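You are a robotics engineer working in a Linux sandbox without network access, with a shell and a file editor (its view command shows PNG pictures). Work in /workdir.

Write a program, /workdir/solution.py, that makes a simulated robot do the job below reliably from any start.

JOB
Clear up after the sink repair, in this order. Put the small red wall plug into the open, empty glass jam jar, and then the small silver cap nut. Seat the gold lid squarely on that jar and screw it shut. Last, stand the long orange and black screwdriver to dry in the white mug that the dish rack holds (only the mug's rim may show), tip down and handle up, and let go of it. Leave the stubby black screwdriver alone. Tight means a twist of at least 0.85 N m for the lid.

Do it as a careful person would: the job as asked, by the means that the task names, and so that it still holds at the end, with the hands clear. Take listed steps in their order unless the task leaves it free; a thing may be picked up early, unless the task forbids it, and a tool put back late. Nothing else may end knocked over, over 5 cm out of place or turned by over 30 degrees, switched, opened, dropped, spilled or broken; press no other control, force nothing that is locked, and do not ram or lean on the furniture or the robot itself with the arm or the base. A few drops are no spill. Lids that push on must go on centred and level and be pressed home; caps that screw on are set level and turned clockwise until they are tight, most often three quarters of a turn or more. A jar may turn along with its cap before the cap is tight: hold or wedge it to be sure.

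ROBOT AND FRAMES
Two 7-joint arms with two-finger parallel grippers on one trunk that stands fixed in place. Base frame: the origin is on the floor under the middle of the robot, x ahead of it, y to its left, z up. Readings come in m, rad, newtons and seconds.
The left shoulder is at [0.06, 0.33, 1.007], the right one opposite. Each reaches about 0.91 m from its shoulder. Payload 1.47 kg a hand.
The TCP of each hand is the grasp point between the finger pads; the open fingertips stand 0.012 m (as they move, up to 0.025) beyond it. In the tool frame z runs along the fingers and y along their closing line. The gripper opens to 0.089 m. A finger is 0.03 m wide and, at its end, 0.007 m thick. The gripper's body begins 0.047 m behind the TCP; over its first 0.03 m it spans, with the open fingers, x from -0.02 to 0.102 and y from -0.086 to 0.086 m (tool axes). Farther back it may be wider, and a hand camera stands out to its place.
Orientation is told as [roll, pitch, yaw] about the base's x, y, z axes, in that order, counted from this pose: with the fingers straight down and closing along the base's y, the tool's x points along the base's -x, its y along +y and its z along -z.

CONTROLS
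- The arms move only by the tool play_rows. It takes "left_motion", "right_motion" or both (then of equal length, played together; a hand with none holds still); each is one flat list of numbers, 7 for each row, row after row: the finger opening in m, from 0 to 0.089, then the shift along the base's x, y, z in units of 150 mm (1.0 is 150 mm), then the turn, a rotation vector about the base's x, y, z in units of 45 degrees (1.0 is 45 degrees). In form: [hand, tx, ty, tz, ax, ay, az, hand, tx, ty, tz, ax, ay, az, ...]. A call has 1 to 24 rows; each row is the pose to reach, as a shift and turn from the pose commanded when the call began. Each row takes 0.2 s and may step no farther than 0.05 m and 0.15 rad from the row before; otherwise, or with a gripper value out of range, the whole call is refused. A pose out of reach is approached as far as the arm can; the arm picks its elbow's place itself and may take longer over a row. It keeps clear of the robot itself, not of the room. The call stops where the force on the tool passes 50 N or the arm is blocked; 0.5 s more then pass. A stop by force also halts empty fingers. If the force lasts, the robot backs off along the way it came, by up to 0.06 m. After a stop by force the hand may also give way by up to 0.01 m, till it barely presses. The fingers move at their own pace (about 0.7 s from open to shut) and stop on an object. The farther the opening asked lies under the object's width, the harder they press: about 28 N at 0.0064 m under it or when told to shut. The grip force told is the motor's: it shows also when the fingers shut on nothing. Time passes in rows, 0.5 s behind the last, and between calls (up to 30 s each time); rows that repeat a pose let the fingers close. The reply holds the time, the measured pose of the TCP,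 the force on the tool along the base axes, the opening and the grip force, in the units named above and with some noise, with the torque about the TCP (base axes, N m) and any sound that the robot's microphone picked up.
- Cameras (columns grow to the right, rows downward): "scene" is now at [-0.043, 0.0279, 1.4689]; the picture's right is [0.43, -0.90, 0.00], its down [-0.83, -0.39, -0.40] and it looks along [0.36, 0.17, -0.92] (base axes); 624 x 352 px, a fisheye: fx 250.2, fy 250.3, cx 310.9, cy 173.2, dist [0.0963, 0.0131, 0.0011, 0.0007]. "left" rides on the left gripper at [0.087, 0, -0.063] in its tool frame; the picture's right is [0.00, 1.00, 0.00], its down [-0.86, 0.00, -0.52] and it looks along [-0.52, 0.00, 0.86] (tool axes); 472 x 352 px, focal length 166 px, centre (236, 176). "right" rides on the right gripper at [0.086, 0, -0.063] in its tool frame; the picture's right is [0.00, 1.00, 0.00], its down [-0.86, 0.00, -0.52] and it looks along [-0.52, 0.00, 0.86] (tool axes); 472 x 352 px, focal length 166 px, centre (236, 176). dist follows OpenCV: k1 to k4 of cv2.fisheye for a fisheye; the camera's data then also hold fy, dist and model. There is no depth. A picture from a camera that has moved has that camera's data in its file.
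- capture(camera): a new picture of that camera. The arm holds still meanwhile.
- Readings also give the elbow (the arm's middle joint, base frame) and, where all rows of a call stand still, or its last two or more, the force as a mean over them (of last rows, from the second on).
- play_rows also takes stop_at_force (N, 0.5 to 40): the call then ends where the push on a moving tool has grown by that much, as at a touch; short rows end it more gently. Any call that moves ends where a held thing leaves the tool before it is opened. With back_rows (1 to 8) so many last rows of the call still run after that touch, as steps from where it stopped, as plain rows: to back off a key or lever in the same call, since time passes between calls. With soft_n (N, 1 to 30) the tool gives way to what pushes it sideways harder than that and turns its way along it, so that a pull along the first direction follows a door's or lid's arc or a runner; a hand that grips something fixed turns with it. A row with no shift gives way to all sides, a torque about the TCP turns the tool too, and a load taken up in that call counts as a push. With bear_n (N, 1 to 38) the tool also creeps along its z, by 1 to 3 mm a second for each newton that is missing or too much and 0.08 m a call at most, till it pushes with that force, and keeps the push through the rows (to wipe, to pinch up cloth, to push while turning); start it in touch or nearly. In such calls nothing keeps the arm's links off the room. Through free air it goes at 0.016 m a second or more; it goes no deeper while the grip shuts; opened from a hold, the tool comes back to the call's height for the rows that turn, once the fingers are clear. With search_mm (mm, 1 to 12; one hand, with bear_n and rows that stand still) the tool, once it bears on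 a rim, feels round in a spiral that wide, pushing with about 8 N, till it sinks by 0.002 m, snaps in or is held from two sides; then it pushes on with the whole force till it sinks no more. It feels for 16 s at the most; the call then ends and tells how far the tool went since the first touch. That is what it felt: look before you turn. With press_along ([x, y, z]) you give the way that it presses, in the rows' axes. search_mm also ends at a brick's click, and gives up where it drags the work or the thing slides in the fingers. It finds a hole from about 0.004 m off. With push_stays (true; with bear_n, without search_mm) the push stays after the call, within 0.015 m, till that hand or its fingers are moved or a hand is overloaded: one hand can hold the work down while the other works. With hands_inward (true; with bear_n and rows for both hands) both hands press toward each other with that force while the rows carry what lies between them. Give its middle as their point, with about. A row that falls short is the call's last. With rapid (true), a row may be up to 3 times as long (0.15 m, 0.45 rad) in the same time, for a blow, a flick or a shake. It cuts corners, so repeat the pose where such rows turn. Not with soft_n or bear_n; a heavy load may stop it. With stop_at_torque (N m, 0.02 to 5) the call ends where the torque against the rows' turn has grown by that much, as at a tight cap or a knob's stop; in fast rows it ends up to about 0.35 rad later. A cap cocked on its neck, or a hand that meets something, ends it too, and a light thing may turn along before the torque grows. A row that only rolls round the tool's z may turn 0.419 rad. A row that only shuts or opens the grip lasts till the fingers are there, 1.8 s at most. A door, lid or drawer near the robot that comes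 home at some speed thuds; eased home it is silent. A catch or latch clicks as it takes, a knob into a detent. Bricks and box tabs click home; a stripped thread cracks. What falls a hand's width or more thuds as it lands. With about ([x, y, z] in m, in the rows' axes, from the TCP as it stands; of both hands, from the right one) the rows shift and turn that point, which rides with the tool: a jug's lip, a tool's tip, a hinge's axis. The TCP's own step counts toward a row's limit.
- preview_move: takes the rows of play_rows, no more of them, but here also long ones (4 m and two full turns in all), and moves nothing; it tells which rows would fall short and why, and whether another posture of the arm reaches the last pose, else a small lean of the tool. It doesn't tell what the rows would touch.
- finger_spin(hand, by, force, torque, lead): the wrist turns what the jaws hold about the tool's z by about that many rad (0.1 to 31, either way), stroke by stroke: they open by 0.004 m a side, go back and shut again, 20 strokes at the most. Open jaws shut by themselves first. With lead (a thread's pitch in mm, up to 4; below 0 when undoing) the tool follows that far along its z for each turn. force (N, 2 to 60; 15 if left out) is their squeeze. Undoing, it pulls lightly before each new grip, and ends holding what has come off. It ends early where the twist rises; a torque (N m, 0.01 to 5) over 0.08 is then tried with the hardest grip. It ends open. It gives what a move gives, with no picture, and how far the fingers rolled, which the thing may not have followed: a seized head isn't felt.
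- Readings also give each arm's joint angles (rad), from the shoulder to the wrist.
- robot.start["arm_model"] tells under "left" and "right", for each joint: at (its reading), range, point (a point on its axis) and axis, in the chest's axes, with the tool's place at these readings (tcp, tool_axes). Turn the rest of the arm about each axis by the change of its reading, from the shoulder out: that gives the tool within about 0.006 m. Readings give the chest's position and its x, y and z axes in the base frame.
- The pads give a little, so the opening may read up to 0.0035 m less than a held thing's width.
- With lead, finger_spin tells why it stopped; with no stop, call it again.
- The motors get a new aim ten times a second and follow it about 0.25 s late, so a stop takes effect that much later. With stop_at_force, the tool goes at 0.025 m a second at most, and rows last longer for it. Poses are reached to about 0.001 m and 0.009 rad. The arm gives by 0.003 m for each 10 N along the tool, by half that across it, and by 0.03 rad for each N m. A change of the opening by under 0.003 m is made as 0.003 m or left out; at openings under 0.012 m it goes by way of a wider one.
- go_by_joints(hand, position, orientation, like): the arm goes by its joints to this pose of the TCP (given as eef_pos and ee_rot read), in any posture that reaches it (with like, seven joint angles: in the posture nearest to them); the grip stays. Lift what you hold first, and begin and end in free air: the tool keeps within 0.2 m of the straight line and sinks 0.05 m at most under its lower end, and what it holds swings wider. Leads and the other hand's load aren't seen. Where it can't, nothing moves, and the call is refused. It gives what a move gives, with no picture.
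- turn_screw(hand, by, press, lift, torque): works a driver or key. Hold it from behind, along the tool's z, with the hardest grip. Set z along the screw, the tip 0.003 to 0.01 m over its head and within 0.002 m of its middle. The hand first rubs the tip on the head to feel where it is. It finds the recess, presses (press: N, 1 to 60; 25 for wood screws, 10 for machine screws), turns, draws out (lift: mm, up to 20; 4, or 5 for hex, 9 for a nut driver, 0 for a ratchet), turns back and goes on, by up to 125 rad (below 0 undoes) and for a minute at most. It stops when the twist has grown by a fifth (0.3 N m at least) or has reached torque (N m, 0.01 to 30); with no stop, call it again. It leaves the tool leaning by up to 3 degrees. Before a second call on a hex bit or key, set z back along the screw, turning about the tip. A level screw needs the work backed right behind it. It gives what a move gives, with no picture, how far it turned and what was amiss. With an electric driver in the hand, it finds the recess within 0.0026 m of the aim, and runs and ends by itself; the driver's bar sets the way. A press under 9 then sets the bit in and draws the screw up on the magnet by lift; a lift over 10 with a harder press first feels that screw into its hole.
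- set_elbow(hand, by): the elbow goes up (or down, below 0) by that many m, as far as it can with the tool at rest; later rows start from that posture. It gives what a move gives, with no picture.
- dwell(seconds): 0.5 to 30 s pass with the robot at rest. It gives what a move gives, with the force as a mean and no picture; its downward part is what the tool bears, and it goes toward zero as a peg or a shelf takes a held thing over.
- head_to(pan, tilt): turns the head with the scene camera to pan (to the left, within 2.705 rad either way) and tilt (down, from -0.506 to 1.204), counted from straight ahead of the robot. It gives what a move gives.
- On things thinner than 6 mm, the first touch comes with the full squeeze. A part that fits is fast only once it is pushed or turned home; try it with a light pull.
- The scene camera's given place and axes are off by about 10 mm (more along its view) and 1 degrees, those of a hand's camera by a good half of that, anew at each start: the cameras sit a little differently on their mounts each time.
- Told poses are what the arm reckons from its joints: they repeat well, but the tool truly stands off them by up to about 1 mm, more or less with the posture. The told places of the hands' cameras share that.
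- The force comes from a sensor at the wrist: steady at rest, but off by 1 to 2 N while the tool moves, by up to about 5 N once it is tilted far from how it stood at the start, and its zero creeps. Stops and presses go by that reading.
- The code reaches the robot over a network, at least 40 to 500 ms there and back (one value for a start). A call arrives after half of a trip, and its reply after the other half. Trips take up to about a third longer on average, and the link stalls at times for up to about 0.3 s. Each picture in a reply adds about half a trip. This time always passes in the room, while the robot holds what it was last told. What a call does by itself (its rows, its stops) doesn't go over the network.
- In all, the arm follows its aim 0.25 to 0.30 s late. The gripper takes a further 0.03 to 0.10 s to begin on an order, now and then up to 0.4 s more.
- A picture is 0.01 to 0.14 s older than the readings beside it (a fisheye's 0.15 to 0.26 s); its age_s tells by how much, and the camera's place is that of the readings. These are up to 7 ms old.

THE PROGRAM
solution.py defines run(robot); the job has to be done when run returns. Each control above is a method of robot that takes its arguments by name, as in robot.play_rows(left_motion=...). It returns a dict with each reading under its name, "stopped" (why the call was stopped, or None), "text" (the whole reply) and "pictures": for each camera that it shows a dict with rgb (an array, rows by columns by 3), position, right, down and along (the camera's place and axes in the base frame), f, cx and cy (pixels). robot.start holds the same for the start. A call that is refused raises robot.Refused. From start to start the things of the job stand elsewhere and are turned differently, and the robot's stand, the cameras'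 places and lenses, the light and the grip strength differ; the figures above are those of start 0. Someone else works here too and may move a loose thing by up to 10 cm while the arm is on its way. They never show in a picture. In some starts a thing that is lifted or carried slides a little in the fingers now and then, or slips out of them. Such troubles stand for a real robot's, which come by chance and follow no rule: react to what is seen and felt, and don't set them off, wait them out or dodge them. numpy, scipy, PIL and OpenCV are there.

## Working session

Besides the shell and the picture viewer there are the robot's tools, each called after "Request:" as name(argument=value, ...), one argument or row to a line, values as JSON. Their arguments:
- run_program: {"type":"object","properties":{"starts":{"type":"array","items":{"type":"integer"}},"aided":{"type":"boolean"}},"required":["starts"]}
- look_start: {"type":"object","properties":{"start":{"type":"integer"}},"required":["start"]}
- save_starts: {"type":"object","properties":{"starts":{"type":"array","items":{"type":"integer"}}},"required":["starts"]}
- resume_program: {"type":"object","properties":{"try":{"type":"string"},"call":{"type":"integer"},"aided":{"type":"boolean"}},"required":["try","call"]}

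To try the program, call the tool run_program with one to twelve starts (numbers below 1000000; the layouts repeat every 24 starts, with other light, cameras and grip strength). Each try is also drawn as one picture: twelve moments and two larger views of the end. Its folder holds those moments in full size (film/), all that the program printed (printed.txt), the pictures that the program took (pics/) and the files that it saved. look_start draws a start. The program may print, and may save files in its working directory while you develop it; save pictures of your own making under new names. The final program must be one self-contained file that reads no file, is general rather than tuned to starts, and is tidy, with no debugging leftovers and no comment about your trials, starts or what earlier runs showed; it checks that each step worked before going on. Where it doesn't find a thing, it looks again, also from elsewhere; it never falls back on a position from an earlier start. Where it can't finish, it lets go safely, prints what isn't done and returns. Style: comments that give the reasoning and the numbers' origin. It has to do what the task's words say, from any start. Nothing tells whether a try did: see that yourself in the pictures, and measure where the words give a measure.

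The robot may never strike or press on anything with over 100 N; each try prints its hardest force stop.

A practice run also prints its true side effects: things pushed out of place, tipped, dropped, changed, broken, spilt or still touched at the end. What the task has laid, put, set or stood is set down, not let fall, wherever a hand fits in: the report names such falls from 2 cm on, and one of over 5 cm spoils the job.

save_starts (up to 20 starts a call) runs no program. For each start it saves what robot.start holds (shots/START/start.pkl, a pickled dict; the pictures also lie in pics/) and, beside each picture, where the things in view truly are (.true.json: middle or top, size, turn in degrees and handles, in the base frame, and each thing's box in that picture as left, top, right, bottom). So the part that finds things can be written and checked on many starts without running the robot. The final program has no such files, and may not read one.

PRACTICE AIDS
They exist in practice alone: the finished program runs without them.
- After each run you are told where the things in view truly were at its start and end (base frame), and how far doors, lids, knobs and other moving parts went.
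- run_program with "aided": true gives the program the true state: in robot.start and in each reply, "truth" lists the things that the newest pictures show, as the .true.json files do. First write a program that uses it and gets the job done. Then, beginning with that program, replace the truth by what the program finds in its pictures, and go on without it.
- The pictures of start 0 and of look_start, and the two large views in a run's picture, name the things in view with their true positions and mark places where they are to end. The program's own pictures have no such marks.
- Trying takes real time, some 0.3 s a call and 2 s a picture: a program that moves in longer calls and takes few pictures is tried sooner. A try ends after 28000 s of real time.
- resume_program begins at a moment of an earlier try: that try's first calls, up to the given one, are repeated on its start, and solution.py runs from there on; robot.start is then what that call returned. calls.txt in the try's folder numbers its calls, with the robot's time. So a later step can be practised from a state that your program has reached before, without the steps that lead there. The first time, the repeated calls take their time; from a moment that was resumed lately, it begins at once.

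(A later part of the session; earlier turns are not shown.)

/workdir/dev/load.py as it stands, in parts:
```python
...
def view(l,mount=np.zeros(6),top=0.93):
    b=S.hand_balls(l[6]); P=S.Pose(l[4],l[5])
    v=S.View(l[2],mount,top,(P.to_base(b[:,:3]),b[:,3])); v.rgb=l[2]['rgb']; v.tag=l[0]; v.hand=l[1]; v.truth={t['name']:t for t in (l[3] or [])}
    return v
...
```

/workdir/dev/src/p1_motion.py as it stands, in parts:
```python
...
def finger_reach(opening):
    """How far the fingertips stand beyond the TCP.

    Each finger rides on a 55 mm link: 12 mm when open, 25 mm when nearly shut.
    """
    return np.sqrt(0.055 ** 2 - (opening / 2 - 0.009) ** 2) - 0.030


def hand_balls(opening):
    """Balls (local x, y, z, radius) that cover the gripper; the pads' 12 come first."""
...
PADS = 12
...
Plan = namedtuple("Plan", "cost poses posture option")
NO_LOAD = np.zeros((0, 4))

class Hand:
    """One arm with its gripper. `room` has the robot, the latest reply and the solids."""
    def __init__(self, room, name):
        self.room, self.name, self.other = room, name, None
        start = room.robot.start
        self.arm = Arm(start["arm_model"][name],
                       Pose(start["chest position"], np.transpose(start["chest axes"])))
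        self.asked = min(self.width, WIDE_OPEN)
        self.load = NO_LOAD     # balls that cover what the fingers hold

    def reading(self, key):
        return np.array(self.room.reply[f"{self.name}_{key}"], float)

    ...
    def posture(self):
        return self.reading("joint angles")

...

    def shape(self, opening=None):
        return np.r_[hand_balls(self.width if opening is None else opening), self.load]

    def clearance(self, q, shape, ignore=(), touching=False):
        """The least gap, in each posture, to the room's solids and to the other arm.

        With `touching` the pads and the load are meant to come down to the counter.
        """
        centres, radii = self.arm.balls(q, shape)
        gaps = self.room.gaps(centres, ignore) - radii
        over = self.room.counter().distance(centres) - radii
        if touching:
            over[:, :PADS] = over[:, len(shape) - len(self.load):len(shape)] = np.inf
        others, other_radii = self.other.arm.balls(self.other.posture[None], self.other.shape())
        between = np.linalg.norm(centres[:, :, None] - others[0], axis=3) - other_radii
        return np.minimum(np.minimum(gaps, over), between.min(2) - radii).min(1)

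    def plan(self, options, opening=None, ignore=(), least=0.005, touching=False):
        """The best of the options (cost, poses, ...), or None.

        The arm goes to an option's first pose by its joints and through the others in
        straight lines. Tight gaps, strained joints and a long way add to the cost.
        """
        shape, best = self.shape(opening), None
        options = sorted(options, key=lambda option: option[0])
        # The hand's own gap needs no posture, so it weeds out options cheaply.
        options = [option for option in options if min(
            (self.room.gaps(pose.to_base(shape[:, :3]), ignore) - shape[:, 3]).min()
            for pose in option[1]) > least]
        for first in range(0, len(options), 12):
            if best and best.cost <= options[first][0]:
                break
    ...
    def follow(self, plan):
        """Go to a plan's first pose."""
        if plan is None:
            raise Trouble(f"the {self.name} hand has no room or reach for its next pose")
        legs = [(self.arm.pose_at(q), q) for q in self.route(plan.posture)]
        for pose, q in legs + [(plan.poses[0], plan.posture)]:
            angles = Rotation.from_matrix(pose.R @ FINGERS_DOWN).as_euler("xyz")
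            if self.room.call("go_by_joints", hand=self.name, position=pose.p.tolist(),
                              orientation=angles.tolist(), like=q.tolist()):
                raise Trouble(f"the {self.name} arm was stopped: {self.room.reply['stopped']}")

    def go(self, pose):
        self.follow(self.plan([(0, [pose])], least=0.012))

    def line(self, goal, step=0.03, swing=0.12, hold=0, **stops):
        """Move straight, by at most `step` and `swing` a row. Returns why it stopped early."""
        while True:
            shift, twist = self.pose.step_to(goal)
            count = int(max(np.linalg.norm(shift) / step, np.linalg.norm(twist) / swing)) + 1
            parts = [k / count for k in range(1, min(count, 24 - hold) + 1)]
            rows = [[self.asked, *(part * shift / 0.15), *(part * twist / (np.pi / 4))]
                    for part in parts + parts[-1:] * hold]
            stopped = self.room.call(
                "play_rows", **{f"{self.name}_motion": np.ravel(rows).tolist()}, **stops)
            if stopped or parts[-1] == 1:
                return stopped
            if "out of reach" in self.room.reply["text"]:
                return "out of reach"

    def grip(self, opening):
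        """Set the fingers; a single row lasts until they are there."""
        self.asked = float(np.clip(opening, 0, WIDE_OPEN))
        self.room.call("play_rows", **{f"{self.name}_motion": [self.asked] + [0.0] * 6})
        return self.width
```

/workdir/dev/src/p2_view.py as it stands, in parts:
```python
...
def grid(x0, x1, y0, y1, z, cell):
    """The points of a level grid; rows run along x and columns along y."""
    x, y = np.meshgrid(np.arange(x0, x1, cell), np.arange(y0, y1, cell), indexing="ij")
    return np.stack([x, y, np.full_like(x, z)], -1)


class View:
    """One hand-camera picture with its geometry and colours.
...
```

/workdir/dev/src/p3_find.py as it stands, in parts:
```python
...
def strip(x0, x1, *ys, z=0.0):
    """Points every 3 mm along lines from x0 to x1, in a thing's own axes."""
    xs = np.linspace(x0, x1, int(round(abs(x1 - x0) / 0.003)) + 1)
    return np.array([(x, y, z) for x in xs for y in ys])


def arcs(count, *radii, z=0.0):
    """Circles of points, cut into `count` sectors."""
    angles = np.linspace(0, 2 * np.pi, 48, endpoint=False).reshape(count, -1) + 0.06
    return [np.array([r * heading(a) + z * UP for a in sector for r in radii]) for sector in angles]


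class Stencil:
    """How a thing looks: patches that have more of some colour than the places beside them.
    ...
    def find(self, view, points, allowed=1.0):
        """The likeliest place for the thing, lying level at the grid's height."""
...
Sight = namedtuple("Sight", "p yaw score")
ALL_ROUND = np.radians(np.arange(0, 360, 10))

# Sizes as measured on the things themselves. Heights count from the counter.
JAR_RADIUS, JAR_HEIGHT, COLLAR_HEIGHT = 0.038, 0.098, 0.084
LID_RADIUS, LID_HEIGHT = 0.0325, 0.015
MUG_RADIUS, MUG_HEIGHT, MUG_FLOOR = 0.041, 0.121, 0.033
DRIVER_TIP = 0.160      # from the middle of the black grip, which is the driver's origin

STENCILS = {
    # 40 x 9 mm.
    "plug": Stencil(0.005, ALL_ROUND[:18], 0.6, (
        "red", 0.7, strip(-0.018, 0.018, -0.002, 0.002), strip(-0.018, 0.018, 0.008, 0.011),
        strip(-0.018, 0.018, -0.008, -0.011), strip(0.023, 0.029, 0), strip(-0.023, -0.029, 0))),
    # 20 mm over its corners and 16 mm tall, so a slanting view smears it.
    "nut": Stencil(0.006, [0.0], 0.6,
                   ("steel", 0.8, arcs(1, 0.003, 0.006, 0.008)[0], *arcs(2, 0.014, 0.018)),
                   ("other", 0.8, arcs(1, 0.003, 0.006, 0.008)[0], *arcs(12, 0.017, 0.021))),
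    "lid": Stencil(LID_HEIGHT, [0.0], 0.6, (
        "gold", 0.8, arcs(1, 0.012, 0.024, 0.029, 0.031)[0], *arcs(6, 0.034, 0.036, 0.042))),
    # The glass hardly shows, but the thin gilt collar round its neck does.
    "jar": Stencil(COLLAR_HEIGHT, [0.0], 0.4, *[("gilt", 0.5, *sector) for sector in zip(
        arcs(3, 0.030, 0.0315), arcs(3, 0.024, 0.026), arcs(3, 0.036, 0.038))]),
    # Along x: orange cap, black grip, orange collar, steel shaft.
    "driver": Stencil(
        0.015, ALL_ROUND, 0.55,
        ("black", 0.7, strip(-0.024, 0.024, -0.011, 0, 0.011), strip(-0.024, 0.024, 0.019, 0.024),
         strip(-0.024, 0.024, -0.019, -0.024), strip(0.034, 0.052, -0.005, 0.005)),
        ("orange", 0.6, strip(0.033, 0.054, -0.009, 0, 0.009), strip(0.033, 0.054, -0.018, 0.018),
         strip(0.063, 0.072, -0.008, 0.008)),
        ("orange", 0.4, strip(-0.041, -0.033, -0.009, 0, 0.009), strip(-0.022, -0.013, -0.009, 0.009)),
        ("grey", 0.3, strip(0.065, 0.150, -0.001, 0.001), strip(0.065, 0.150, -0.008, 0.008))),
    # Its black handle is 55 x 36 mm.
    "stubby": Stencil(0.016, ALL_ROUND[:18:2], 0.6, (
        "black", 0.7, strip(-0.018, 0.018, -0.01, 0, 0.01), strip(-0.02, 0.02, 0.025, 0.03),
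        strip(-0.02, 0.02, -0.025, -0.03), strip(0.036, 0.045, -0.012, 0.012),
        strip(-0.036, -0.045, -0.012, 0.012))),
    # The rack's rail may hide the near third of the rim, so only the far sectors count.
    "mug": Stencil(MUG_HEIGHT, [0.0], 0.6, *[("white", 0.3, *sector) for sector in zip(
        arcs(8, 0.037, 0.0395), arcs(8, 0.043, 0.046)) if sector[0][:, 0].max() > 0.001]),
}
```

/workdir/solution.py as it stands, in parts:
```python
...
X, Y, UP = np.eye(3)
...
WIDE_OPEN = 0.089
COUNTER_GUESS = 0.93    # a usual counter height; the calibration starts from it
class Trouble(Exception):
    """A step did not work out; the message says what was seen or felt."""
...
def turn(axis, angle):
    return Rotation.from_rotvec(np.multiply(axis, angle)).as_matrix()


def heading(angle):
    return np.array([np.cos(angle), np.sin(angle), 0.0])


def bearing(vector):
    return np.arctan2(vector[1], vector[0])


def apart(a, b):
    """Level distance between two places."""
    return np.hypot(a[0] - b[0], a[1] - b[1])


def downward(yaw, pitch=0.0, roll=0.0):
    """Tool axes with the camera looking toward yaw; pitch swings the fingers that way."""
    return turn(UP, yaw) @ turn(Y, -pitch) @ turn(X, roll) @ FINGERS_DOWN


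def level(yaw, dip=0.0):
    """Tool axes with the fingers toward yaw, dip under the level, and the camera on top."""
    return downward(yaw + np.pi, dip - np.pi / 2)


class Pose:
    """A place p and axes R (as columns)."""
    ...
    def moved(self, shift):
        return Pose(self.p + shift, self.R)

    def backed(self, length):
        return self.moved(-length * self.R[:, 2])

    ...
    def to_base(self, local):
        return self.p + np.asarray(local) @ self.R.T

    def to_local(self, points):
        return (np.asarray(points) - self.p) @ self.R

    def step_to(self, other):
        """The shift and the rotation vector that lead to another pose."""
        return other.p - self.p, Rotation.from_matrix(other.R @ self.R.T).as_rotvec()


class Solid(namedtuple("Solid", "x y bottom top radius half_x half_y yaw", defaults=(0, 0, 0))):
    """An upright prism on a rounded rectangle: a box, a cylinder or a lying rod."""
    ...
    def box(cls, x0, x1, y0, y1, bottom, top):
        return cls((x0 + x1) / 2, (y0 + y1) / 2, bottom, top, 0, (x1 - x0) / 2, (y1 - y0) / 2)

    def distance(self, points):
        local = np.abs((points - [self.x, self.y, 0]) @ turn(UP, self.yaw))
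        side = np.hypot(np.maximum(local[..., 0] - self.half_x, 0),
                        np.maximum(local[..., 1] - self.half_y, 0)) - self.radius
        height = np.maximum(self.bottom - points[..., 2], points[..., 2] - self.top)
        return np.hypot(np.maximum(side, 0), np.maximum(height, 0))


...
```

View /tmp/m.png

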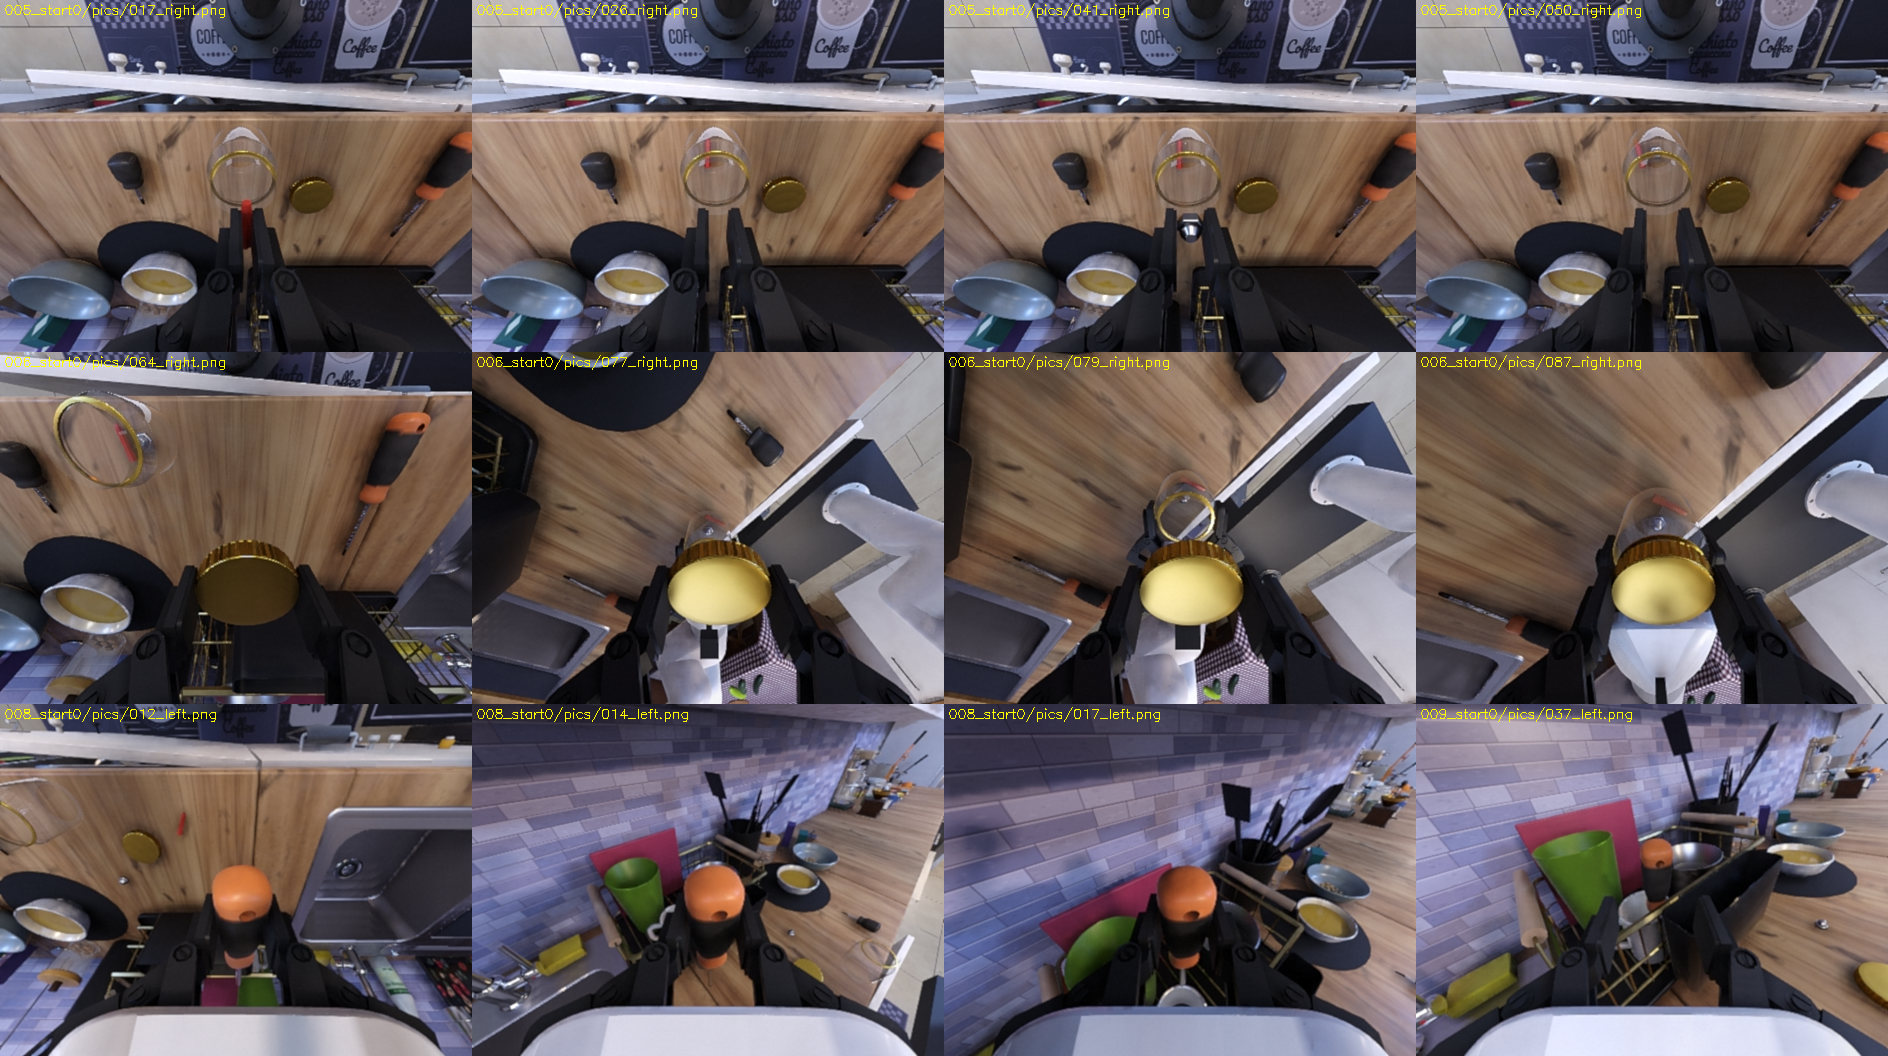

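```bash
cd /workdir/dev/src; python3 - <<'E'
s=open('p3_find.py').read()
a=s.index("# Sizes as measured"); 
s=s[:a]+'''# Sizes as measured on the things themselves. Heights count from the counter.
JAR_HEIGHT, LID_HEIGHT, LID_SEAT = 0.098, 0.015, 0.088     # the lid's foot sinks to its seat
MUG_HEIGHT, MUG_FLOOR = 0.121, 0.033
DRIVER_TIP = 0.160      # from the middle of the black grip, which is the driver's origin

# Each thing as rods along its own x: (from, to, radius, height).
SHAPES = {
    "driver": [(-0.027, 0.042, 0.017, 0.032), (0.060, 0.156, 0.004, 0.020)],
    "stubby": [(-0.010, 0.010, 0.019, 0.034), (0.030, 0.064, 0.004, 0.021)],
    "jar": [(0, 0, 0.038, LID_SEAT + LID_HEIGHT)],
    "lid": [(0, 0, 0.0325, LID_HEIGHT)],
    "plug": [(-0.015, 0.015, 0.005, 0.010)],
    "nut": [(0, 0, 0.010, 0.016)],
}

STENCILS = {
    # Along x: orange cap, black grip, orange collar, steel shaft.
    "driver": Stencil(
        0.015, ALL_ROUND, 0.5,
        ("black", 0.7, strip(-0.024, 0.024, -0.011, 0, 0.011), strip(-0.024, 0.024, 0.019, 0.024),
         strip(-0.024, 0.024, -0.019, -0.024), strip(0.034, 0.052, -0.005, 0.005)),
        ("orange", 0.6, strip(0.033, 0.054, -0.009, 0, 0.009), strip(0.033, 0.054, -0.018, 0.018),
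         strip(0.063, 0.072, -0.008, 0.008)),
        ("orange", 0.4, strip(-0.041, -0.033, -0.009, 0, 0.009), strip(-0.022, -0.013, -0.009, 0.009)),
        ("other", 0.3, strip(0.065, 0.150, -0.001, 0.001), strip(0.065, 0.150, -0.008, 0.008))),
    "stubby": Stencil(
        0.016, ALL_ROUND[::2], 0.55,
        ("black", 0.7, strip(-0.018, 0.018, -0.01, 0, 0.01), strip(-0.02, 0.02, 0.025, 0.03),
         strip(-0.02, 0.02, -0.025, -0.03), strip(0.036, 0.045, -0.014, 0.014),
         strip(-0.034, -0.043, -0.012, 0.012)),
        ("other", 0.4, strip(0.036, 0.06, -0.001, 0.001), strip(0.042, 0.06, -0.012, 0.012))),
    # The glass hardly shows, but the thin gilt collar round its neck does.
    "jar": Stencil(0.0816, [0.0], 0.4, *[("gilt", 0.5, *sector) for sector in zip(
        arcs(3, 0.030, 0.0315), arcs(3, 0.024, 0.026), arcs(3, 0.036, 0.038))]),
    # A low cylinder's outline is centred on its half height, from any side.
    "lid": Stencil(0.009, [0.0], 0.55, (
        "gold", 0.8, arcs(1, 0.012, 0.024, 0.029, 0.031)[0], *arcs(6, 0.034, 0.036, 0.042))),
    "plug": Stencil(0.004, ALL_ROUND[:18], 0.5, (
        "red", 0.7, strip(-0.018, 0.018, -0.002, 0.002), strip(-0.018, 0.018, 0.008, 0.011),
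        strip(-0.018, 0.018, -0.008, -0.011), strip(0.023, 0.029, 0), strip(-0.023, -0.029, 0))),
    # Bare wood all round tells the nut from a screwdriver's shaft or a bowl's rim.
    "nut": Stencil(0.006, [0.0], 0.48,
                   ("steel", 0.8, arcs(1, 0.003, 0.006, 0.008)[0], *arcs(2, 0.014, 0.018)),
                   ("other", 0.8, arcs(1, 0.003, 0.006, 0.008)[0], *arcs(12, 0.017, 0.021))),
    # The rack's rail may hide the near third of the rim, so only the far sectors count.
    "mug": Stencil(MUG_HEIGHT, [0.0], 0.8, *[("white", 0.3, *sector) for sector in zip(
        arcs(8, 0.037, 0.0395), arcs(8, 0.043, 0.046)) if sector[0][:, 0].max() > 0.001]),
}

'''
open('p3_find.py','w').write(s)
s=open('p1_motion.py').read()
s=s.replace('''        self.load = NO_LOAD     # balls that cover what the fingers hold
''','''        self.mount = np.zeros(6)    # the camera's mounting error
        self.load = None
''').replace('NO_LOAD = np.zeros((0, 4))','Load = namedtuple("Load", "name pose width")    # a held thing, with its local pose')
s=s.replace('''    def shape(self, opening=None):
        return np.r_[hand_balls(self.width if opening is None else opening), self.load]
''','''    def shape(self, opening=None, loaded=True):
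        """The local balls of the gripper and of what it holds."""
        balls = [hand_balls(self.width if opening is None else opening)]
        for first, last, radius, _ in SHAPES[self.load.name] if self.load and loaded else []:
            centres = self.load.pose.to_base(strip(first, last, 0)[::3])
            balls.append(np.c_[centres, np.full(len(centres), radius)])
        return np.concatenate(balls)

    def carrying(self, pose):
        """The hand's pose that gives its load this pose."""
        R = pose.R @ self.load.pose.R.T
        return Pose(pose.p - R @ self.load.pose.p, R)
''')
s=s.replace("With `touching` the pads and the load are meant to come down to the counter.","With `touching` the pads are meant to come down to the counter.")
s=s.replace("over[:, :PADS] = over[:, len(shape) - len(self.load):len(shape)] = np.inf","over[:, :PADS] = np.inf")
s=s.replace("shape, best = self.shape(opening), None","shape, best = self.shape(opening, loaded=not touching), None")
s=s.replace("straight lines. Tight gaps, strained joints and a long way add to the cost.","straight lines. Tight gaps, strained joints and a long way add to the cost. With\n        `touching` the pads and the load are meant to meet something.")
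s=s.replace('''            if self.room.call("go_by_joints", hand=self.name, position=pose.p.tolist(),
                              orientation=angles.tolist(), like=q.tolist()):
                raise Trouble(f"the {self.name} arm was stopped: {self.room.reply['stopped']}")
''','''            stopped = self.room.call("go_by_joints", hand=self.name, position=pose.p.tolist(),
                                     orientation=angles.tolist(), like=q.tolist())
            self.check_load()
            if stopped:
                raise Trouble(f"the {self.name} arm was stopped: {stopped}")
''')
s=s.replace('''            if stopped or parts[-1] == 1:
                return stopped
            if "out of reach" in self.room.reply["text"]:
                return "out of reach"
''','''            self.check_load()
            if "out of reach" in self.room.reply["text"]:
                return stopped or "out of reach"
            if stopped or parts[-1] == 1:
                return stopped

    def move(self, goal, **how):
        """Move straight where nothing is expected in the way."""
        stopped = self.line(goal, **how)
        if stopped:
            raise Trouble(f"the {self.name} hand did not get through: {stopped}")

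    def feel(self, goal, beyond=0.008, force=3.0):
        """Come up to a pose at which a touch is due. Returns how much later it came, or None.

        A stop acts 0.25 s late, so the last 6 mm and what lies beyond go at 7 mm a second.
        """
        way = goal.p - self.pose.p
        length = np.linalg.norm(way)
        way /= length
        touched = length > 0.008 and self.line(goal.moved(-0.006 * way), 0.01, stop_at_force=force)
        touched = touched or self.line(goal.moved(beyond * way), 0.0014, stop_at_force=force)
        return (self.pose.p - goal.p) @ way if touched and touched != "out of reach" else None

    def check_load(self):
        """Fingers that have closed further than on the thing have lost it."""
        if self.load and self.width < 0.6 * self.load.width:
            name, self.load = self.load.name, None
            self.room.loose.add(name)
            raise Trouble(f"the {name} slipped out of the fingers")
''')
s+='''    def look(self):
        picture = self.room.robot.capture(camera=self.name)["pictures"][self.name]
        own = self.shape(loaded=False)
        others, other_radii = self.other.arm.balls(self.other.posture[None], self.other.shape())
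        return View(picture, self.mount, self.room.top,
                    (np.r_[self.pose.to_base(own[:, :3]), others[0]], np.r_[own[:, 3], other_radii]))

'''
open('p1_motion.py','w').write(s)
E
cat > p4_room.py <<'E'

# ---------------------------------------------------------------- the room

CAMERA = np.array([0.087, 0.0, -0.063])     # in the tool frame

# The furniture as boxes (x0, x1, y0, y1, bottom, top), measured from the middle of the
# mug and from the counter, and rounded outward.
FURNITURE = [
    (-0.108, -0.05, -0.215, 0.02, 0, 0.156),    # the caddy on the rack's front
    (-0.112, 0.3, -0.285, 0.14, 0, 0.025),      # the rack's tray
    (-0.06, 0.3, -0.285, 0.14, 0, 0.158),       # its basket, up to the rail
    (-0.03, 0.3, -0.29, -0.245, 0, 0.195),      # its two handles
    (-0.03, 0.3, 0.10, 0.145, 0, 0.195),
    (0.04, 0.3, -0.02, 0.10, 0, 0.222),         # the green beaker
    (0.15, 1, -2, 2, 0, 1),                     # the board and the wall
    (0.04, 0.3, -1.0, -0.285, 0, 0.36),         # the utensils and the jars beside them
    (-0.08, 0.3, 0.25, 0.5, 0, 0.34),           # the tap
    (-0.14, 1, -2, 2, 0.49, 2),                 # the wall cupboard with its handles
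]
BOWLS = [(-0.08, -0.455, 0.058, 0.072), (-0.05, -0.653, 0.07, 0.085)]   # x, y, top, radius
FRONT_EDGE, SINK_EDGE = -0.40, 0.13     # x of the counter's edge and y of the sink's, likewise

# Poses (TCP, yaw, pitch, roll) over the counter's front strip for the left hand, mirrored
# for the right. Turning about all three axes is what shows a camera's mounting error.
SURVEY = [((0.50, 0.15, 0.24), 0.1, 0, 0), ((0.47, 0.12, 0.19), 0.3, -0.1, -0.4),
          ((0.49, 0.04, 0.21), 1.3, -0.1, 0), ((0.47, 0.04, 0.20), 2.6, -0.2, 0),
          ((0.49, 0.12, 0.23), 3.2, -0.45, 0), ((0.49, 0.08, 0.21), 4.4, -0.1, 0)]


def camera_at(place, axes):
    return Pose(place - axes @ CAMERA, axes)


class Room:
    """What is known of the room, and the looking that keeps it known."""

    def __init__(self, robot):
        self.robot, self.reply = robot, robot.start
        self.top = COUNTER_GUESS
        self.mug = None             # the middle of its rim; the furniture counts from it
        self.things = {}            # the latest sight of each thing on the counter
        self.loose = set(SHAPES)    # what should be standing or lying there
        self.surveyed = False
        self.left, self.right = Hand(self, "left"), Hand(self, "right")
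        self.left.other, self.right.other = self.right, self.left

    def call(self, control, **arguments):
        """Run a control; returns why it stopped early, or None."""
        try:
            self.reply = getattr(self.robot, control)(**arguments)
        except self.robot.Refused as refusal:
            raise Trouble(f"{control} was refused: {refusal}") from None
        return self.reply["stopped"]

    def counter(self):
        # The door under the counter stands ajar, about 6 cm out from the edge.
        edge = 0.25 if self.mug is None else self.mug[0] + FRONT_EDGE - 0.06
        return Solid.box(edge, 2, -2, 2, 0, self.top)

    def furniture(self):
        if self.mug is None:    # until the rack is found, keep to the counter's front strip
            return [Solid.box(0.595, 2, -2, 2, 0, 3)]
        x, y, z = *self.mug[:2], self.top
        return ([Solid.box(*np.add(box, (x, x, y, y, z, z))) for box in FURNITURE]
                + [Solid(x + dx, y + dy, 0, z + top, radius) for dx, dy, top, radius in BOWLS])

    def solids_of(self, name):
        sight = self.things[name]
        return [Solid(*(sight.p + (first + last) / 2 * heading(sight.yaw))[:2], 0,
                      self.top + height, radius, (last - first) / 2, 0, sight.yaw)
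                for first, last, radius, height in SHAPES[name]]

    def gaps(self, points, ignore=()):
        """Each point's distance to the nearest solid, apart from the counter."""
        solids = self.furniture() + [Solid.box(-0.2, 0.02, -0.08, 0.08, 0, 1.56),   # the head
                                     Solid.box(-0.1, 0.17, -0.45, 0.45, 0, 0.76)]   # the trunk
        solids += [s for name in self.things if name not in ignore for s in self.solids_of(name)]
        if not self.surveyed or "jar" not in self.things:
            solids.append(Solid.box(0.3, 2, -0.6, 0.35, 0, self.top + 0.105))
        return np.min([solid.distance(points) for solid in solids], 0)

    def spot(self, name, view):
        """The thing's sight in one picture, if it shows well enough on the open counter."""
        stencil, (x, y, _) = STENCILS[name], self.mug
        cell = 0.004 if name in ("driver", "stubby") else 0.0025
        points = grid(x - 0.48, x + 0.1, y - 0.85, y + 0.32, self.top + stencil.height, cell)
        allowed = (points[..., 0] > x + FRONT_EDGE) & (points[..., 1] < y + SINK_EDGE + 0.03)
        # Farther than 55 degrees from straight down, things smear too much.
        offsets = points - view.pose.p
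        allowed &= np.hypot(offsets[..., 0], offsets[..., 1]) < -1.45 * offsets[..., 2]
        # A thing cannot be inside the furniture, or inside something bigger.
        bigger = [other for other in list(SHAPES)[:list(SHAPES).index(name)] if other in self.things]
        low = points * [1, 1, 0] + self.top * UP
        for solid in self.furniture() + [s for other in bigger for s in self.solids_of(other)]:
            allowed[allowed] &= solid.distance(low[allowed]) > 0.006
        sight = stencil.find(view, points, allowed)
        return sight if sight.score > stencil.least else None

    def notice(self, view):
        """Bring what one picture shows up to date; returns the names of the things in it."""
        seen = set()
        for name in SHAPES:
            sight = name in self.loose and self.spot(name, view)
            if sight:
                self.things[name] = sight
                seen.add(name)
        return seen

    def park(self, hand):
        """Take a hand out to its side, clear of the counter and of the other arm's work."""
        side = np.sign(hand.arm.points[0, 1])
        place = np.array([0.33, 0.52 * side, self.top + 0.27])
        if np.linalg.norm(hand.pose.p - place) > 0.03:
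            hand.follow(hand.plan([(0, [Pose(place, downward(yaw))]) for yaw in ALL_ROUND[::4]]))

    def calibrate(self, hand):
        """Look over the counter with one hand and calibrate its camera; returns the views."""
        self.park(hand.other)
        side, views = np.sign(hand.arm.points[0, 1]), []
        # The things lie around the middle and to the right; on the left the sink begins.
        middle = np.array([0, 0 if side > 0 else -0.08, self.top])
        for shift in (0, -0.05 * Y * side, -0.04 * X):
            for place, yaw, pitch, roll in SURVEY:
                pose = Pose(middle + shift + np.multiply(place, (1, side, 1)),
                            downward(side * yaw, pitch, side * roll))
                plan = hand.plan([(0, [pose])], least=0.012)
                if plan:
                    hand.follow(plan)
                    views.append(hand.look())
            mount, top, agreeing = calibrate(views, self.top)
            if agreeing >= 60:
                hand.mount, self.top = mount, top
                return views
        raise Trouble(f"the {hand.name} camera could not be calibrated on the counter")

    def see_mug(self, view, x0, x1, y0, y1):
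        sight = STENCILS["mug"].find(view, grid(x0, x1, y0, y1, self.top + MUG_HEIGHT, 0.002))
        return sight if sight.score > STENCILS["mug"].least else None

    def find_mug(self):
        """Find the mug from afar, over the rack's rail, from two places that must agree."""
        sights = []
        for y, height in ((0.10, 0.42), (0.25, 0.42), (-0.02, 0.45), (0.17, 0.47), (0.33, 0.45)):
            self.left.go(camera_at(np.array([0.52, y, self.top + height]), level(-0.3, 0.6)))
            sight = self.see_mug(self.left.look(), 0.6, 1.0, -0.25, 0.5)
            if sight and any(apart(sight.p, earlier.p) < 0.012 for earlier in sights):
                self.mug = sight.p
                return
            sights += [sight] if sight else []
        raise Trouble("the mug was not found")

    def survey(self):
        views = self.calibrate(self.left)
        self.find_mug()
        views += self.calibrate(self.right)
        for name in SHAPES:
            # Trust the place that most pictures agree on, and the best picture of it.
            sights = [sight for sight in (self.spot(name, view) for view in views) if sight]
            if sights:
                self.things[name] = max(sights, key=lambda sight: sight.score + sum(
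                    other.score for other in sights if apart(other.p, sight.p) < 0.012))
        self.surveyed = True

    def search(self, name, near=None):
        """Look for a thing from above along the counter, nearest to `near` first."""
        x, y, _ = self.mug
        spots = [np.array([x + dx, y + dy, self.top + 0.32])
                 for dx in (-0.21, -0.33) for dy in (0, -0.16, -0.32, -0.48, -0.64)]
        near = (x - 0.25, y - 0.25) if near is None else near
        for place in sorted(spots, key=lambda place: apart(place, near)):
            hand = self.left if place[1] > -0.02 else self.right
            hand = hand.other if hand.load else hand
            self.park(hand.other)
            # At this pitch the camera looks straight down.
            plan = hand.plan([(0, [camera_at(place, downward(yaw, -0.5))])
                              for yaw in ALL_ROUND[::3]], least=0.015)
            if plan:
                hand.follow(plan)
                if name in self.notice(hand.look()):
                    return self.things[name]
        raise Trouble(f"the {name} was not found")

    def where(self, name):
        return self.things.get(name) or self.search(name)

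    def lost(self, name):
        """Forget a place at which the thing no longer shows, and look for it."""
        old = self.things.pop(name, None)
        return self.search(name, old and old.p)

E
cat > p5_job.py <<'E'

# ---------------------------------------------------------------- taking and laying

Grasp = namedtuple("Grasp", "opening closed narrowest widest gap")
# The opening to come with, the usual width, the widths that show a sound grip (the pads
# give up to 3.5 mm), and how far over the counter the fingertips close.
GRASPS = {"plug": Grasp(0.030, 0.009, 0.005, 0.012, 0.0012),
          "nut": Grasp(0.040, 0.018, 0.012, 0.022, 0.002),
          "lid": Grasp(0.086, 0.065, 0.061, 0.068, 0.002),
          "driver": Grasp(0.058, 0.034, 0.026, 0.038, 0.003)}
STANDOFF = 0.085


def lowest(axes, opening):
    """How far under the TCP the lowest corner of the fingertips is."""
    half = opening / 2 + 0.007
    return abs(axes[2, 0]) * 0.015 + abs(axes[2, 1]) * half - axes[2, 2] * finger_reach(opening)


def lying(sight):
    return Pose(sight.p, turn(UP, sight.yaw))


def grasp_options(room, name, tilts):
    """Options for the (cost, yaw, pitch, roll) given; yaws count from the thing's own."""
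    sight, grasp, options = room.things[name], GRASPS[name], []
    for cost, yaw, pitch, roll in tilts:
        axes = downward(sight.yaw + yaw, pitch, roll)
        z = room.top + grasp.gap + max(lowest(axes, grasp.opening), lowest(axes, grasp.closed))
        # The line of the fingers runs through the thing's middle.
        pose = Pose(sight.p + axes[:, 2] * (z - sight.p[2]) / axes[2, 2], axes)
        options.append((cost, [pose.backed(STANDOFF), pose]))
    return options


def tilts(yaws, pitches, rolls=(0,), best_pitch=0.0):
    """All mixes, with a cost for leaning; a roll lifts one finger, so it costs more."""
    return [(2 * abs(pitch - best_pitch) + 3 * abs(roll), yaw, pitch, roll)
            for yaw, pitch, roll in itertools.product(yaws, pitches, rolls)]


def take(room, hand, name, leans):
    """Pick a thing off the counter. False if this hand has no way to."""
    grasp, fresh = GRASPS[name], False
    room.where(name)
    room.park(hand.other)
    # It may have been moved, so a grasp is only begun where a new picture bears it out.
    for _ in range(6):
        plan = hand.plan(grasp_options(room, name, leans), grasp.opening, [name], 0.003, True)
        if plan is None:
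            return False
        shift, twist = hand.pose.step_to(plan.poses[0])
        if fresh and np.linalg.norm(shift) < 0.015 and np.linalg.norm(twist) < 0.2:
            break
        hand.follow(plan)
        hand.grip(grasp.opening)
        fresh = name in room.notice(hand.look())
        if not fresh:
            room.lost(name)
            room.park(hand.other)
    else:
        raise Trouble(f"the {name} was never where it had been seen")
    above, goal = plan.poses
    hand.move(above)
    # The counter's touch gives the height more finely than the pictures do.
    slack = goal.p[2] - room.top - lowest(goal.R, grasp.opening)
    late = hand.feel(goal.moved(-slack * UP))
    if late is None or late < -0.0055:
        hand.line(above)
        raise Trouble(f"the fingers did not come down to the counter round the {name}")
    room.top = hand.pose.p[2] - lowest(goal.R, grasp.opening)
    hand.move(Pose([*goal.p[:2], hand.pose.p[2] + slack], goal.R))
    width = hand.grip(0)
    if not grasp.narrowest < width < grasp.widest:
        hand.grip(grasp.opening)
        hand.line(above)
        raise Trouble(f"the fingers closed to {width * 1000:.0f} mm, which is not the {name}")
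    thing = lying(room.things.pop(name))
    # The fingers centre it along their closing line.
    middle = hand.pose.to_local([*thing.p[:2], room.top + STENCILS[name].height]) * [1, 0, 1]
    hand.load = Load(name, Pose(middle, hand.pose.R.T @ thing.R), width)
    room.loose.discard(name)
    hand.move(above, step=0.015)
    return True


def let_go(hand, by):
    """Open a little first, so that the thing settles between the fingers."""
    width, hand.load = hand.load.width, None
    hand.grip(width + 0.005)
    if by > 0.005:
        hand.grip(width + by)


def lay_down(room, hand):
    """Lay the held thing on a free part of the counter that both hands reach well."""
    name, (x, y, _) = hand.load.name, room.mug
    options = []
    for dx, dy, yaw in itertools.product((-0.32, -0.27, -0.22), np.arange(-0.4, 0.07, 0.04),
                                         ALL_ROUND[::3]):
        place = np.array([x + dx, y + dy, room.top + STENCILS[name].height])
        thing = Pose(place, turn(UP, yaw))
        outline = np.concatenate([thing.to_base(strip(a, b, 0)) for a, b, _, _ in SHAPES[name]])
        free = min(room.gaps(outline).min(), outline[:, 0].min() - x - FRONT_EDGE,
                   y + SINK_EDGE - outline[:, 1].max()) - SHAPES[name][0][2]
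        # The driver is for the left hand, which takes it best with the tip away.
        cost = (3 * abs(place[1] - 0.1) + 0.5 * (1 - np.cos(yaw)) if name == "driver"
                else 3 * abs(place[1]))
        if free > 0.015:
            pose = hand.carrying(thing)
            options.append((cost + 20 * max(0.06 - free, 0), [pose.moved(0.06 * UP), pose], thing))
    plan = hand.plan(options, GRASPS[name].opening, touching=True)
    hand.follow(plan)
    hand.feel(plan.poses[1])
    let_go(hand, GRASPS[name].opening - GRASPS[name].closed)
    thing = plan.option[2]
    room.things[name] = Sight(thing.p, bearing(thing.R[:, 0]), 1.0)
    room.loose.add(name)
    hand.move(plan.poses[1].backed(STANDOFF))


def over_jar(room, hand, options):
    """Bring the load over the jar, as a new picture shows it. None if it is out of reach."""
    fresh = False
    room.where("jar")
    for _ in range(6):
        plan = hand.plan(options(room.things["jar"].p), ignore=["jar"], touching=True)
        if plan is None:
            return None
        shift, twist = hand.pose.step_to(plan.poses[0])
        if fresh and np.linalg.norm(shift) < 0.02 and np.linalg.norm(twist) < 0.2:
            return plan
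        hand.follow(plan)
        fresh = "jar" in room.notice(hand.look())
        if not fresh:
            room.lost("jar")
            room.park(hand.other)
    raise Trouble("the jar was never where it had been seen")


# ---------------------------------------------------------------- the job's steps

def fetch(room, name, leans, options):
    """Take a thing and bring it over the jar, handing it on by the counter if need be."""
    for hand in (room.right, room.left, room.right):
        if take(room, hand, name, leans):
            plan = over_jar(room, hand, lambda jar, hand=hand: options(hand, jar))
            if plan:
                return hand, plan
            lay_down(room, hand)
    raise Trouble(f"no hand can bring the {name} to the jar")


def put_in_jar(room, name):
    def options(hand, jar):
        # The fingers thicken toward the hand and jam in the 54 mm mouth with the TCP 75 mm
        # over the counter at an opening of 8 mm, and 83 mm over it at 19 mm. They need
        # 5 mm more to open.
        depth = room.top + 0.0745 + 0.68 * hand.width
        for cost, yaw, pitch, _ in tilts(ALL_ROUND[::3], (0, 0.1, -0.1, 0.2, -0.2)):
            axes = downward(yaw, pitch)
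            mouth = Pose([*jar[:2], room.top + JAR_HEIGHT], axes)
            low = mouth.backed(depth - mouth.p[2] + 0.02 * abs(pitch))
            yield cost, [low.backed(0.1), low.backed(0.06), low]

    leans = (tilts((0, np.pi), (0, 0.15, -0.15, 0.3, -0.3), (0, 0.1, -0.1)) if name == "plug"
             else tilts(ALL_ROUND[::3], (0, 0.15, -0.15, 0.3, -0.3)))
    hand, plan = fetch(room, name, leans, options)
    look, above, low = plan.poses
    hand.move(above)
    if hand.line(low, 0.004, stop_at_force=2.5):
        short = np.linalg.norm(hand.pose.p - low.p)
        hand.line(hand.pose.backed(0.004) if short < 0.015 else look)
        if short >= 0.015:
            raise Trouble(f"the {name} or the fingers met the jar's rim")
    let_go(hand, 0.005)
    hand.move(look, step=0.015)
    hand.look()


def seat_lid(room):
    def options(hand, jar):
        for yaw in ALL_ROUND[::3]:
            middle = [*jar[:2], room.top + LID_SEAT + STENCILS["lid"].height]
            seated = hand.carrying(Pose(middle, turn(UP, yaw)))
            # Standing back from the jar, the camera sees its collar past the lid.
            look = seated.moved(0.07 * UP - 0.045 * heading(bearing(seated.R[:, 0])))
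            yield 0, [look, seated.moved(0.025 * UP), seated]

    hand, plan = fetch(room, "lid", tilts(ALL_ROUND[::3], (0, 0.2, -0.2)), options)
    look, above, seated = plan.poses
    hand.move(above)
    hand.move(above)
    late = hand.feel(seated, 0.005)
    print("seat", late)
    if late is None or late < -0.003:
        hand.line(above)
        raise Trouble("the lid did not go down on the jar's neck")
    let_go(hand, 0.02)
    hand.move(look.moved(0.02 * UP))


def see_lid_on_jar(room, hand):
    stencil, (x, y, _) = STENCILS["lid"], room.things["jar"].p
    points = grid(x - 0.16, x + 0.16, y - 0.16, y + 0.16, room.top + LID_SEAT + stencil.height, 0.002)
    sight = stencil.find(hand.look(), points)
    if sight.score < stencil.least:
        raise Trouble("the lid does not show on the jar")
    room.things["jar"] = sight
    return sight.p


def screw_lid(room):
    turner, holder = room.right, room.left
    room.loose.discard("jar")
    jar = see_lid_on_jar(room, turner)
    room.park(turner)
    options = []
    for yaw, dip in itertools.product(np.arange(-1.7, 0.4, 0.15), (0.03, 0.12)):
        hold = Pose([*jar[:2], room.top + 0.058], level(yaw, dip)).backed(0.005)
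        options.append((2 * dip, [hold.backed(0.07).moved(0.06 * UP), hold.backed(0.07), hold], yaw))
    plan = holder.plan(options, WIDE_OPEN, ["jar"])
    holder.grip(WIDE_OPEN)
    holder.follow(plan)
    holder.move(plan.poses[1])
    holder.move(plan.poses[2], step=0.01, stop_at_force=3)
    print("hold", holder.grip(0), holder.reading("finger_force"), plan.option[2], holder.posture)
    turner.grip(0.082)
    z = room.top + LID_SEAT + 0.0015 + finger_reach(0.065)
    strokes = [(1 - half, [Pose([*jar[:2], z + 0.08], downward(yaw + half))]
                + [Pose([*jar[:2], z], downward(yaw + part * half)) for part in (1, 0.5, 0, -0.5, -1)])
               for yaw in plan.option[2] + np.pi + np.array([0, 0.3, -0.3, 0.6, -0.6])
               for half in (0.75, 0.6, 0.45, 0.3)]
    stroke = turner.plan(strokes, 0.065, ["jar"], 0.004)
    turner.follow(stroke)
    shift = (see_lid_on_jar(room, turner) - jar) * [1, 1, 0]
    first, last = stroke.poses[1].moved(shift), stroke.poses[-1].moved(shift)
    turner.move(first.moved(0.03 * UP))
    total = np.linalg.norm(first.step_to(last)[1])
    print("stroke", total, shift)
    for _ in range(8):
        turner.move(first, step=0.01, swing=0.3)
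        turner.move(first)
        zero = turner.reading("moment")[2]
        turner.grip(0)
        done, torque, best = 0, 0, 0
        while done < total - 0.01:
            done = min(total, done + (0.4 if torque < 0.12 else 0.1))
            turner.line(Pose(turner.pose.p, turn(UP, -done) @ first.R), swing=0.08, hold=2, bear_n=6)
            torque = turner.reading("moment")[2] - zero
            print("turn %.2f torque %.2f" % (done, torque), turner.reading("force"), holder.reading("moment")[2], turner.reading("finger_force"), holder.reading("finger_force"), turner.width)
            turner.look()
            if torque > 1.15 or 0.5 < torque < best + 0.02:
                break
            best = torque
        turner.grip(0.082)
        if done < total - 0.01 or torque > 1:
            break
    turner.move(turner.pose.backed(0.09))
    room.park(turner)
    holder.grip(WIDE_OPEN)
    holder.move(plan.poses[1], step=0.015)
    holder.move(plan.poses[0])


RAIL_X, RAIL_HEIGHT = -0.053, 0.1525


def stand_driver(room):
    hand = room.left
    room.park(room.right)
    for yaw, place in ((-0.5, (-0.03, 0.02, 0.36)), (-0.3, (-0.05, 0.05, 0.37))):
        hand.go(camera_at(room.mug * [1, 1, 0] + place + room.top * UP, level(yaw, 0.5)))
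        sight = room.see_mug(hand.look(), *(np.repeat(room.mug[:2], 2) + [-0.1, 0.1, -0.1, 0.1]))
        if sight:
            room.mug = sight.p
            break
    rolls = (0, 0.2, -0.2, 0.4, -0.4)
    good = tilts([0], (0.17, 0.05, 0.3), rolls, 0.17)
    if not take(room, hand, "driver", good):
        for helper in (room.left, room.right):
            if take(room, helper, "driver", tilts((0, np.pi), (0, 0.2, -0.2, 0.4, -0.4), rolls)):
                lay_down(room, helper)
                break
        if not take(room, hand, "driver", good):
            raise Trouble("the driver cannot be taken")
    floor = np.array([*room.mug[:2], room.top + MUG_FLOOR]) + [-0.009, -0.010, 0]
    down = np.array([0.21, 0.10, -1.0]) / np.linalg.norm([0.21, 0.10, 1])

    def upright(tip, way, yaw):
        side = np.cross(way, heading(yaw))
        side /= np.linalg.norm(side)
        own = hand.load.pose.R[:, 0]
        own_side = np.cross(own, UP)
        own_side /= np.linalg.norm(own_side)
        R = np.c_[way, side, np.cross(way, side)] @ np.c_[own, own_side, np.cross(own, own_side)].T
        return Pose(tip - R @ hand.load.pose.to_base(DRIVER_TIP * X), R)

    options = []
    for yaw in np.arange(-1.1, 0.3, 0.1):
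        over = np.array([*room.mug[:2], room.top + 0.19])
        final = upright(floor + 0.008 * UP + 0.005 * X, down, yaw)
        options.append((0, [upright(over - 0.16 * X, -UP, yaw), upright(over, -UP, yaw),
                            upright(over - 0.10 * UP, (down - UP) / np.linalg.norm(down - UP), yaw),
                            final, final.backed(0.08).moved(0.01 * UP)], yaw))
    plan = hand.plan(options, 0.055, touching=True)
    hand.follow(plan)
    print("azimuth", plan.option[2], hand.posture)
    hand.look()
    hand.move(plan.poses[1], step=0.02)
    hand.look()
    hand.move(plan.poses[2], step=0.01, stop_at_force=3)
    hand.move(plan.poses[3], step=0.005, stop_at_force=3)
    print("rail", hand.feel(hand.pose.moved(-0.005 * X), 0.01, 2))
    hand.move(hand.pose.moved(0.001 * X))
    print("floor", hand.feel(hand.pose.moved(-0.008 * UP), 0.012))
    hand.look()
    let_go(hand, 0.02)
    hand.move(hand.pose.backed(0.08).moved(0.01 * UP), step=0.015)
    hand.look()
    room.call("dwell", seconds=10)
    hand.look()
    room.park(hand)


def run(robot):
    room = Room(robot)
    room.survey()
    steps = [("plug", lambda: put_in_jar(room, "plug")), ("nut", lambda: put_in_jar(room, "nut")),
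             ("seat", lambda: seat_lid(room)), ("screw", lambda: screw_lid(room)),
             ("driver", lambda: stand_driver(room))]
    for what, step in steps:
        for _ in range(1 if what == "screw" else 4):
            try:
                step()
                break
            except Trouble as trouble:
                print(f"{what}: {trouble}")
                for hand in (room.left, room.right):
                    if hand.load:
                        lay_down(room, hand)
E
cat > ../tail.py <<'E'


# ======== development logging only
import pickle, time as _time
np.set_printoptions(precision=3, suppress=True, linewidth=200)
_LOG=[]; _TRUE={}; _N={'plug':'wall plug','nut':'cap nut','lid':'lid','jar':'empty jam jar','driver':'cross screwdriver','stubby':'stubby screwdriver'}
_calls=[0]; _rooms=[]
_look0,_call0,_run0,_init0=Hand.look,Room.call,run,Room.__init__
def _init(s,robot):
    _init0(s,robot); _rooms.append(s)
    cap=robot.capture
    class W:
        def __getattr__(w,k): return getattr(robot,k)
        def capture(w,camera):
            r=cap(camera=camera); _calls[0]+=1; s._cap=r; return r
    s.robot=W()
def _look(s):
    import sys
    v=_look0(s); r=s.room._cap; tag=sys._getframe(1).f_code.co_name
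    _LOG.append((tag,s.name,r['pictures'][s.name],r.get('truth'),s.pose.p,s.pose.R,s.width,s.mount,s.room.top,_calls[0],s.load and (s.load.name,s.load.pose.p,s.load.pose.R),s.room.mug,{k:tuple(t) for k,t in s.room.things.items()}))
    for t in r.get('truth') or []:
        n=t['name']; o=_TRUE.get(n); c=np.array(t['centre'])
        if s.load and n==_N[s.load.name]:
            own=s.load.pose.to_base(0.058*X if s.load.name=='driver' else 0*X)
            print(f'   #{_calls[0]} held {n} off(mm)',((s.pose.to_local(c)-own)*1000).round(1),'tilt',t['tilt'],'yaw',t['yaw'],'w',s.width)
        elif o is not None and (np.linalg.norm(c-o['centre'])>0.0025 or abs((t['yaw']-o['yaw']+180)%360-180)>2 or abs(t['tilt']-o['tilt'])>1):
            print(f'   #{_calls[0]} true {n}',o['centre'],'->',t['centre'],'yaw',t['yaw'],'tilt',t['tilt'])
        _TRUE[n]=t
    return v
def _call(s,c,**k):
    _calls[0]+=1; st=_call0(s,c,**k)
    ex=[l for l in s.reply['text'].split('\n') if not l.startswith(('left_','right_','chest','head pan','time','left joints','right joints','stopped'))]
    if (st and 'stop_at_force' not in k) or ex: print(f'   #{_calls[0]} {c}',st,ex)
    return st
Hand.look,Room.call,Room.__init__=_look,_call,_init
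def run(robot):
    try: _run0(robot)
    finally:
        pickle.dump(_LOG,open('log.pkl','wb')); print('cpu',round(_time.process_time()))
E
cat > ../build.sh <<'E'
#!/bin/bash
cd /workdir; cat dev/src/p[0-9]_*.py > solution.py; [ "$1" = clean ] || cat dev/${1:-tail}.py >> solution.py; python3 -m py_compile solution.py && wc -l solution.py
E
chmod +x ../build.sh; ../build.sh
```

```text
1286 solution.py
```

Request:
run_program(
  starts=[13],
  aided=true,
)

```text
start 13: the program crashed; ended at 35 s after 24 calls; force stops 1, the hardest at 72 N; side effects: glasses flap is still touched; picture: runs/012_start13/film.png
truly, at the start (base frame, m): wall plug middle [0.423, 0.072, 0.935], turned -145.0 degrees; empty jam jar middle [0.516, -0.209, 0.979], turned -8.0 degrees; cap nut middle [0.588, -0.099, 0.938], turned -31.0 degrees; cross screwdriver middle [0.533, 0.155, 0.945], turned 164.0 degrees; lid middle [0.52, -0.04, 0.937], turned 0.0 degrees; stubby screwdriver middle [0.49, -0.31, 0.946], turned 0.0 degrees
truly, at the end (base frame, m): wall plug middle [0.423, 0.072, 0.935], turned -145.0 degrees; empty jam jar middle [0.516, -0.209, 0.979], turned -8.0 degrees; cap nut middle [0.588, -0.099, 0.938], turned -31.0 degrees; cross screwdriver middle [0.533, 0.155, 0.945], turned 164.0 degrees; glass wall cupboard flap middle [0.688, -0.025, 1.638], turned to -0.0 degrees (shut 0.0, open 85.0)
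truly, parts that move: sink tap spout turns from 0 (shut) to 60 (open) degrees: 0 at the start, 0 to 0 on the way, 0 at the end; glass wall cupboard flap turns from 0 (shut) to 85 (open) degrees: 0 at the start, 0 to 0 on the way, -0 at the end
   #22 true nylon spatula [0.924, -0.28, 1.084] -> [0.928, -0.169, 1.124] yaw 7.0 tilt 30
   #22 true nylon spoon [0.899, -0.271, 1.072] -> [0.93, -0.262, 1.087] yaw -54.0 tilt 28
   #24 go_by_joints stopped (right hand): the force on the tool passed its limit at 72 N (the readings are from after the stop); the commanded pose is now the measured one ['stops so far: 1, the hardest at 72 N']
cpu 3
Traceback (most recent call last):
  File "solution.py", line 1284, in run
    try: _run0(robot)
         ~~~~~^^^^^^^
  File "solution.py", line 1234, in run
    room.survey()
    ~~~~~~~~~~~^^
  File "solution.py", line 871, in survey
    views += self.calibrate(self.right)
             ~~~~~~~~~~~~~~^^^^^^^^^^^^
  File "solution.py", line 844, in calibrate
    hand.follow(plan)
    ~~~~~~~~~~~^^^^^^
  File "solution.py", line 368, in follow
    raise Trouble(f"the {self.name} arm was stopped: {stopped}")
<run_path>.Trouble: the right arm was stopped: stopped (right hand): the force on the tool passed its limit at 72 N (the readings are from after the stop); the commanded pose is now the measured one
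```

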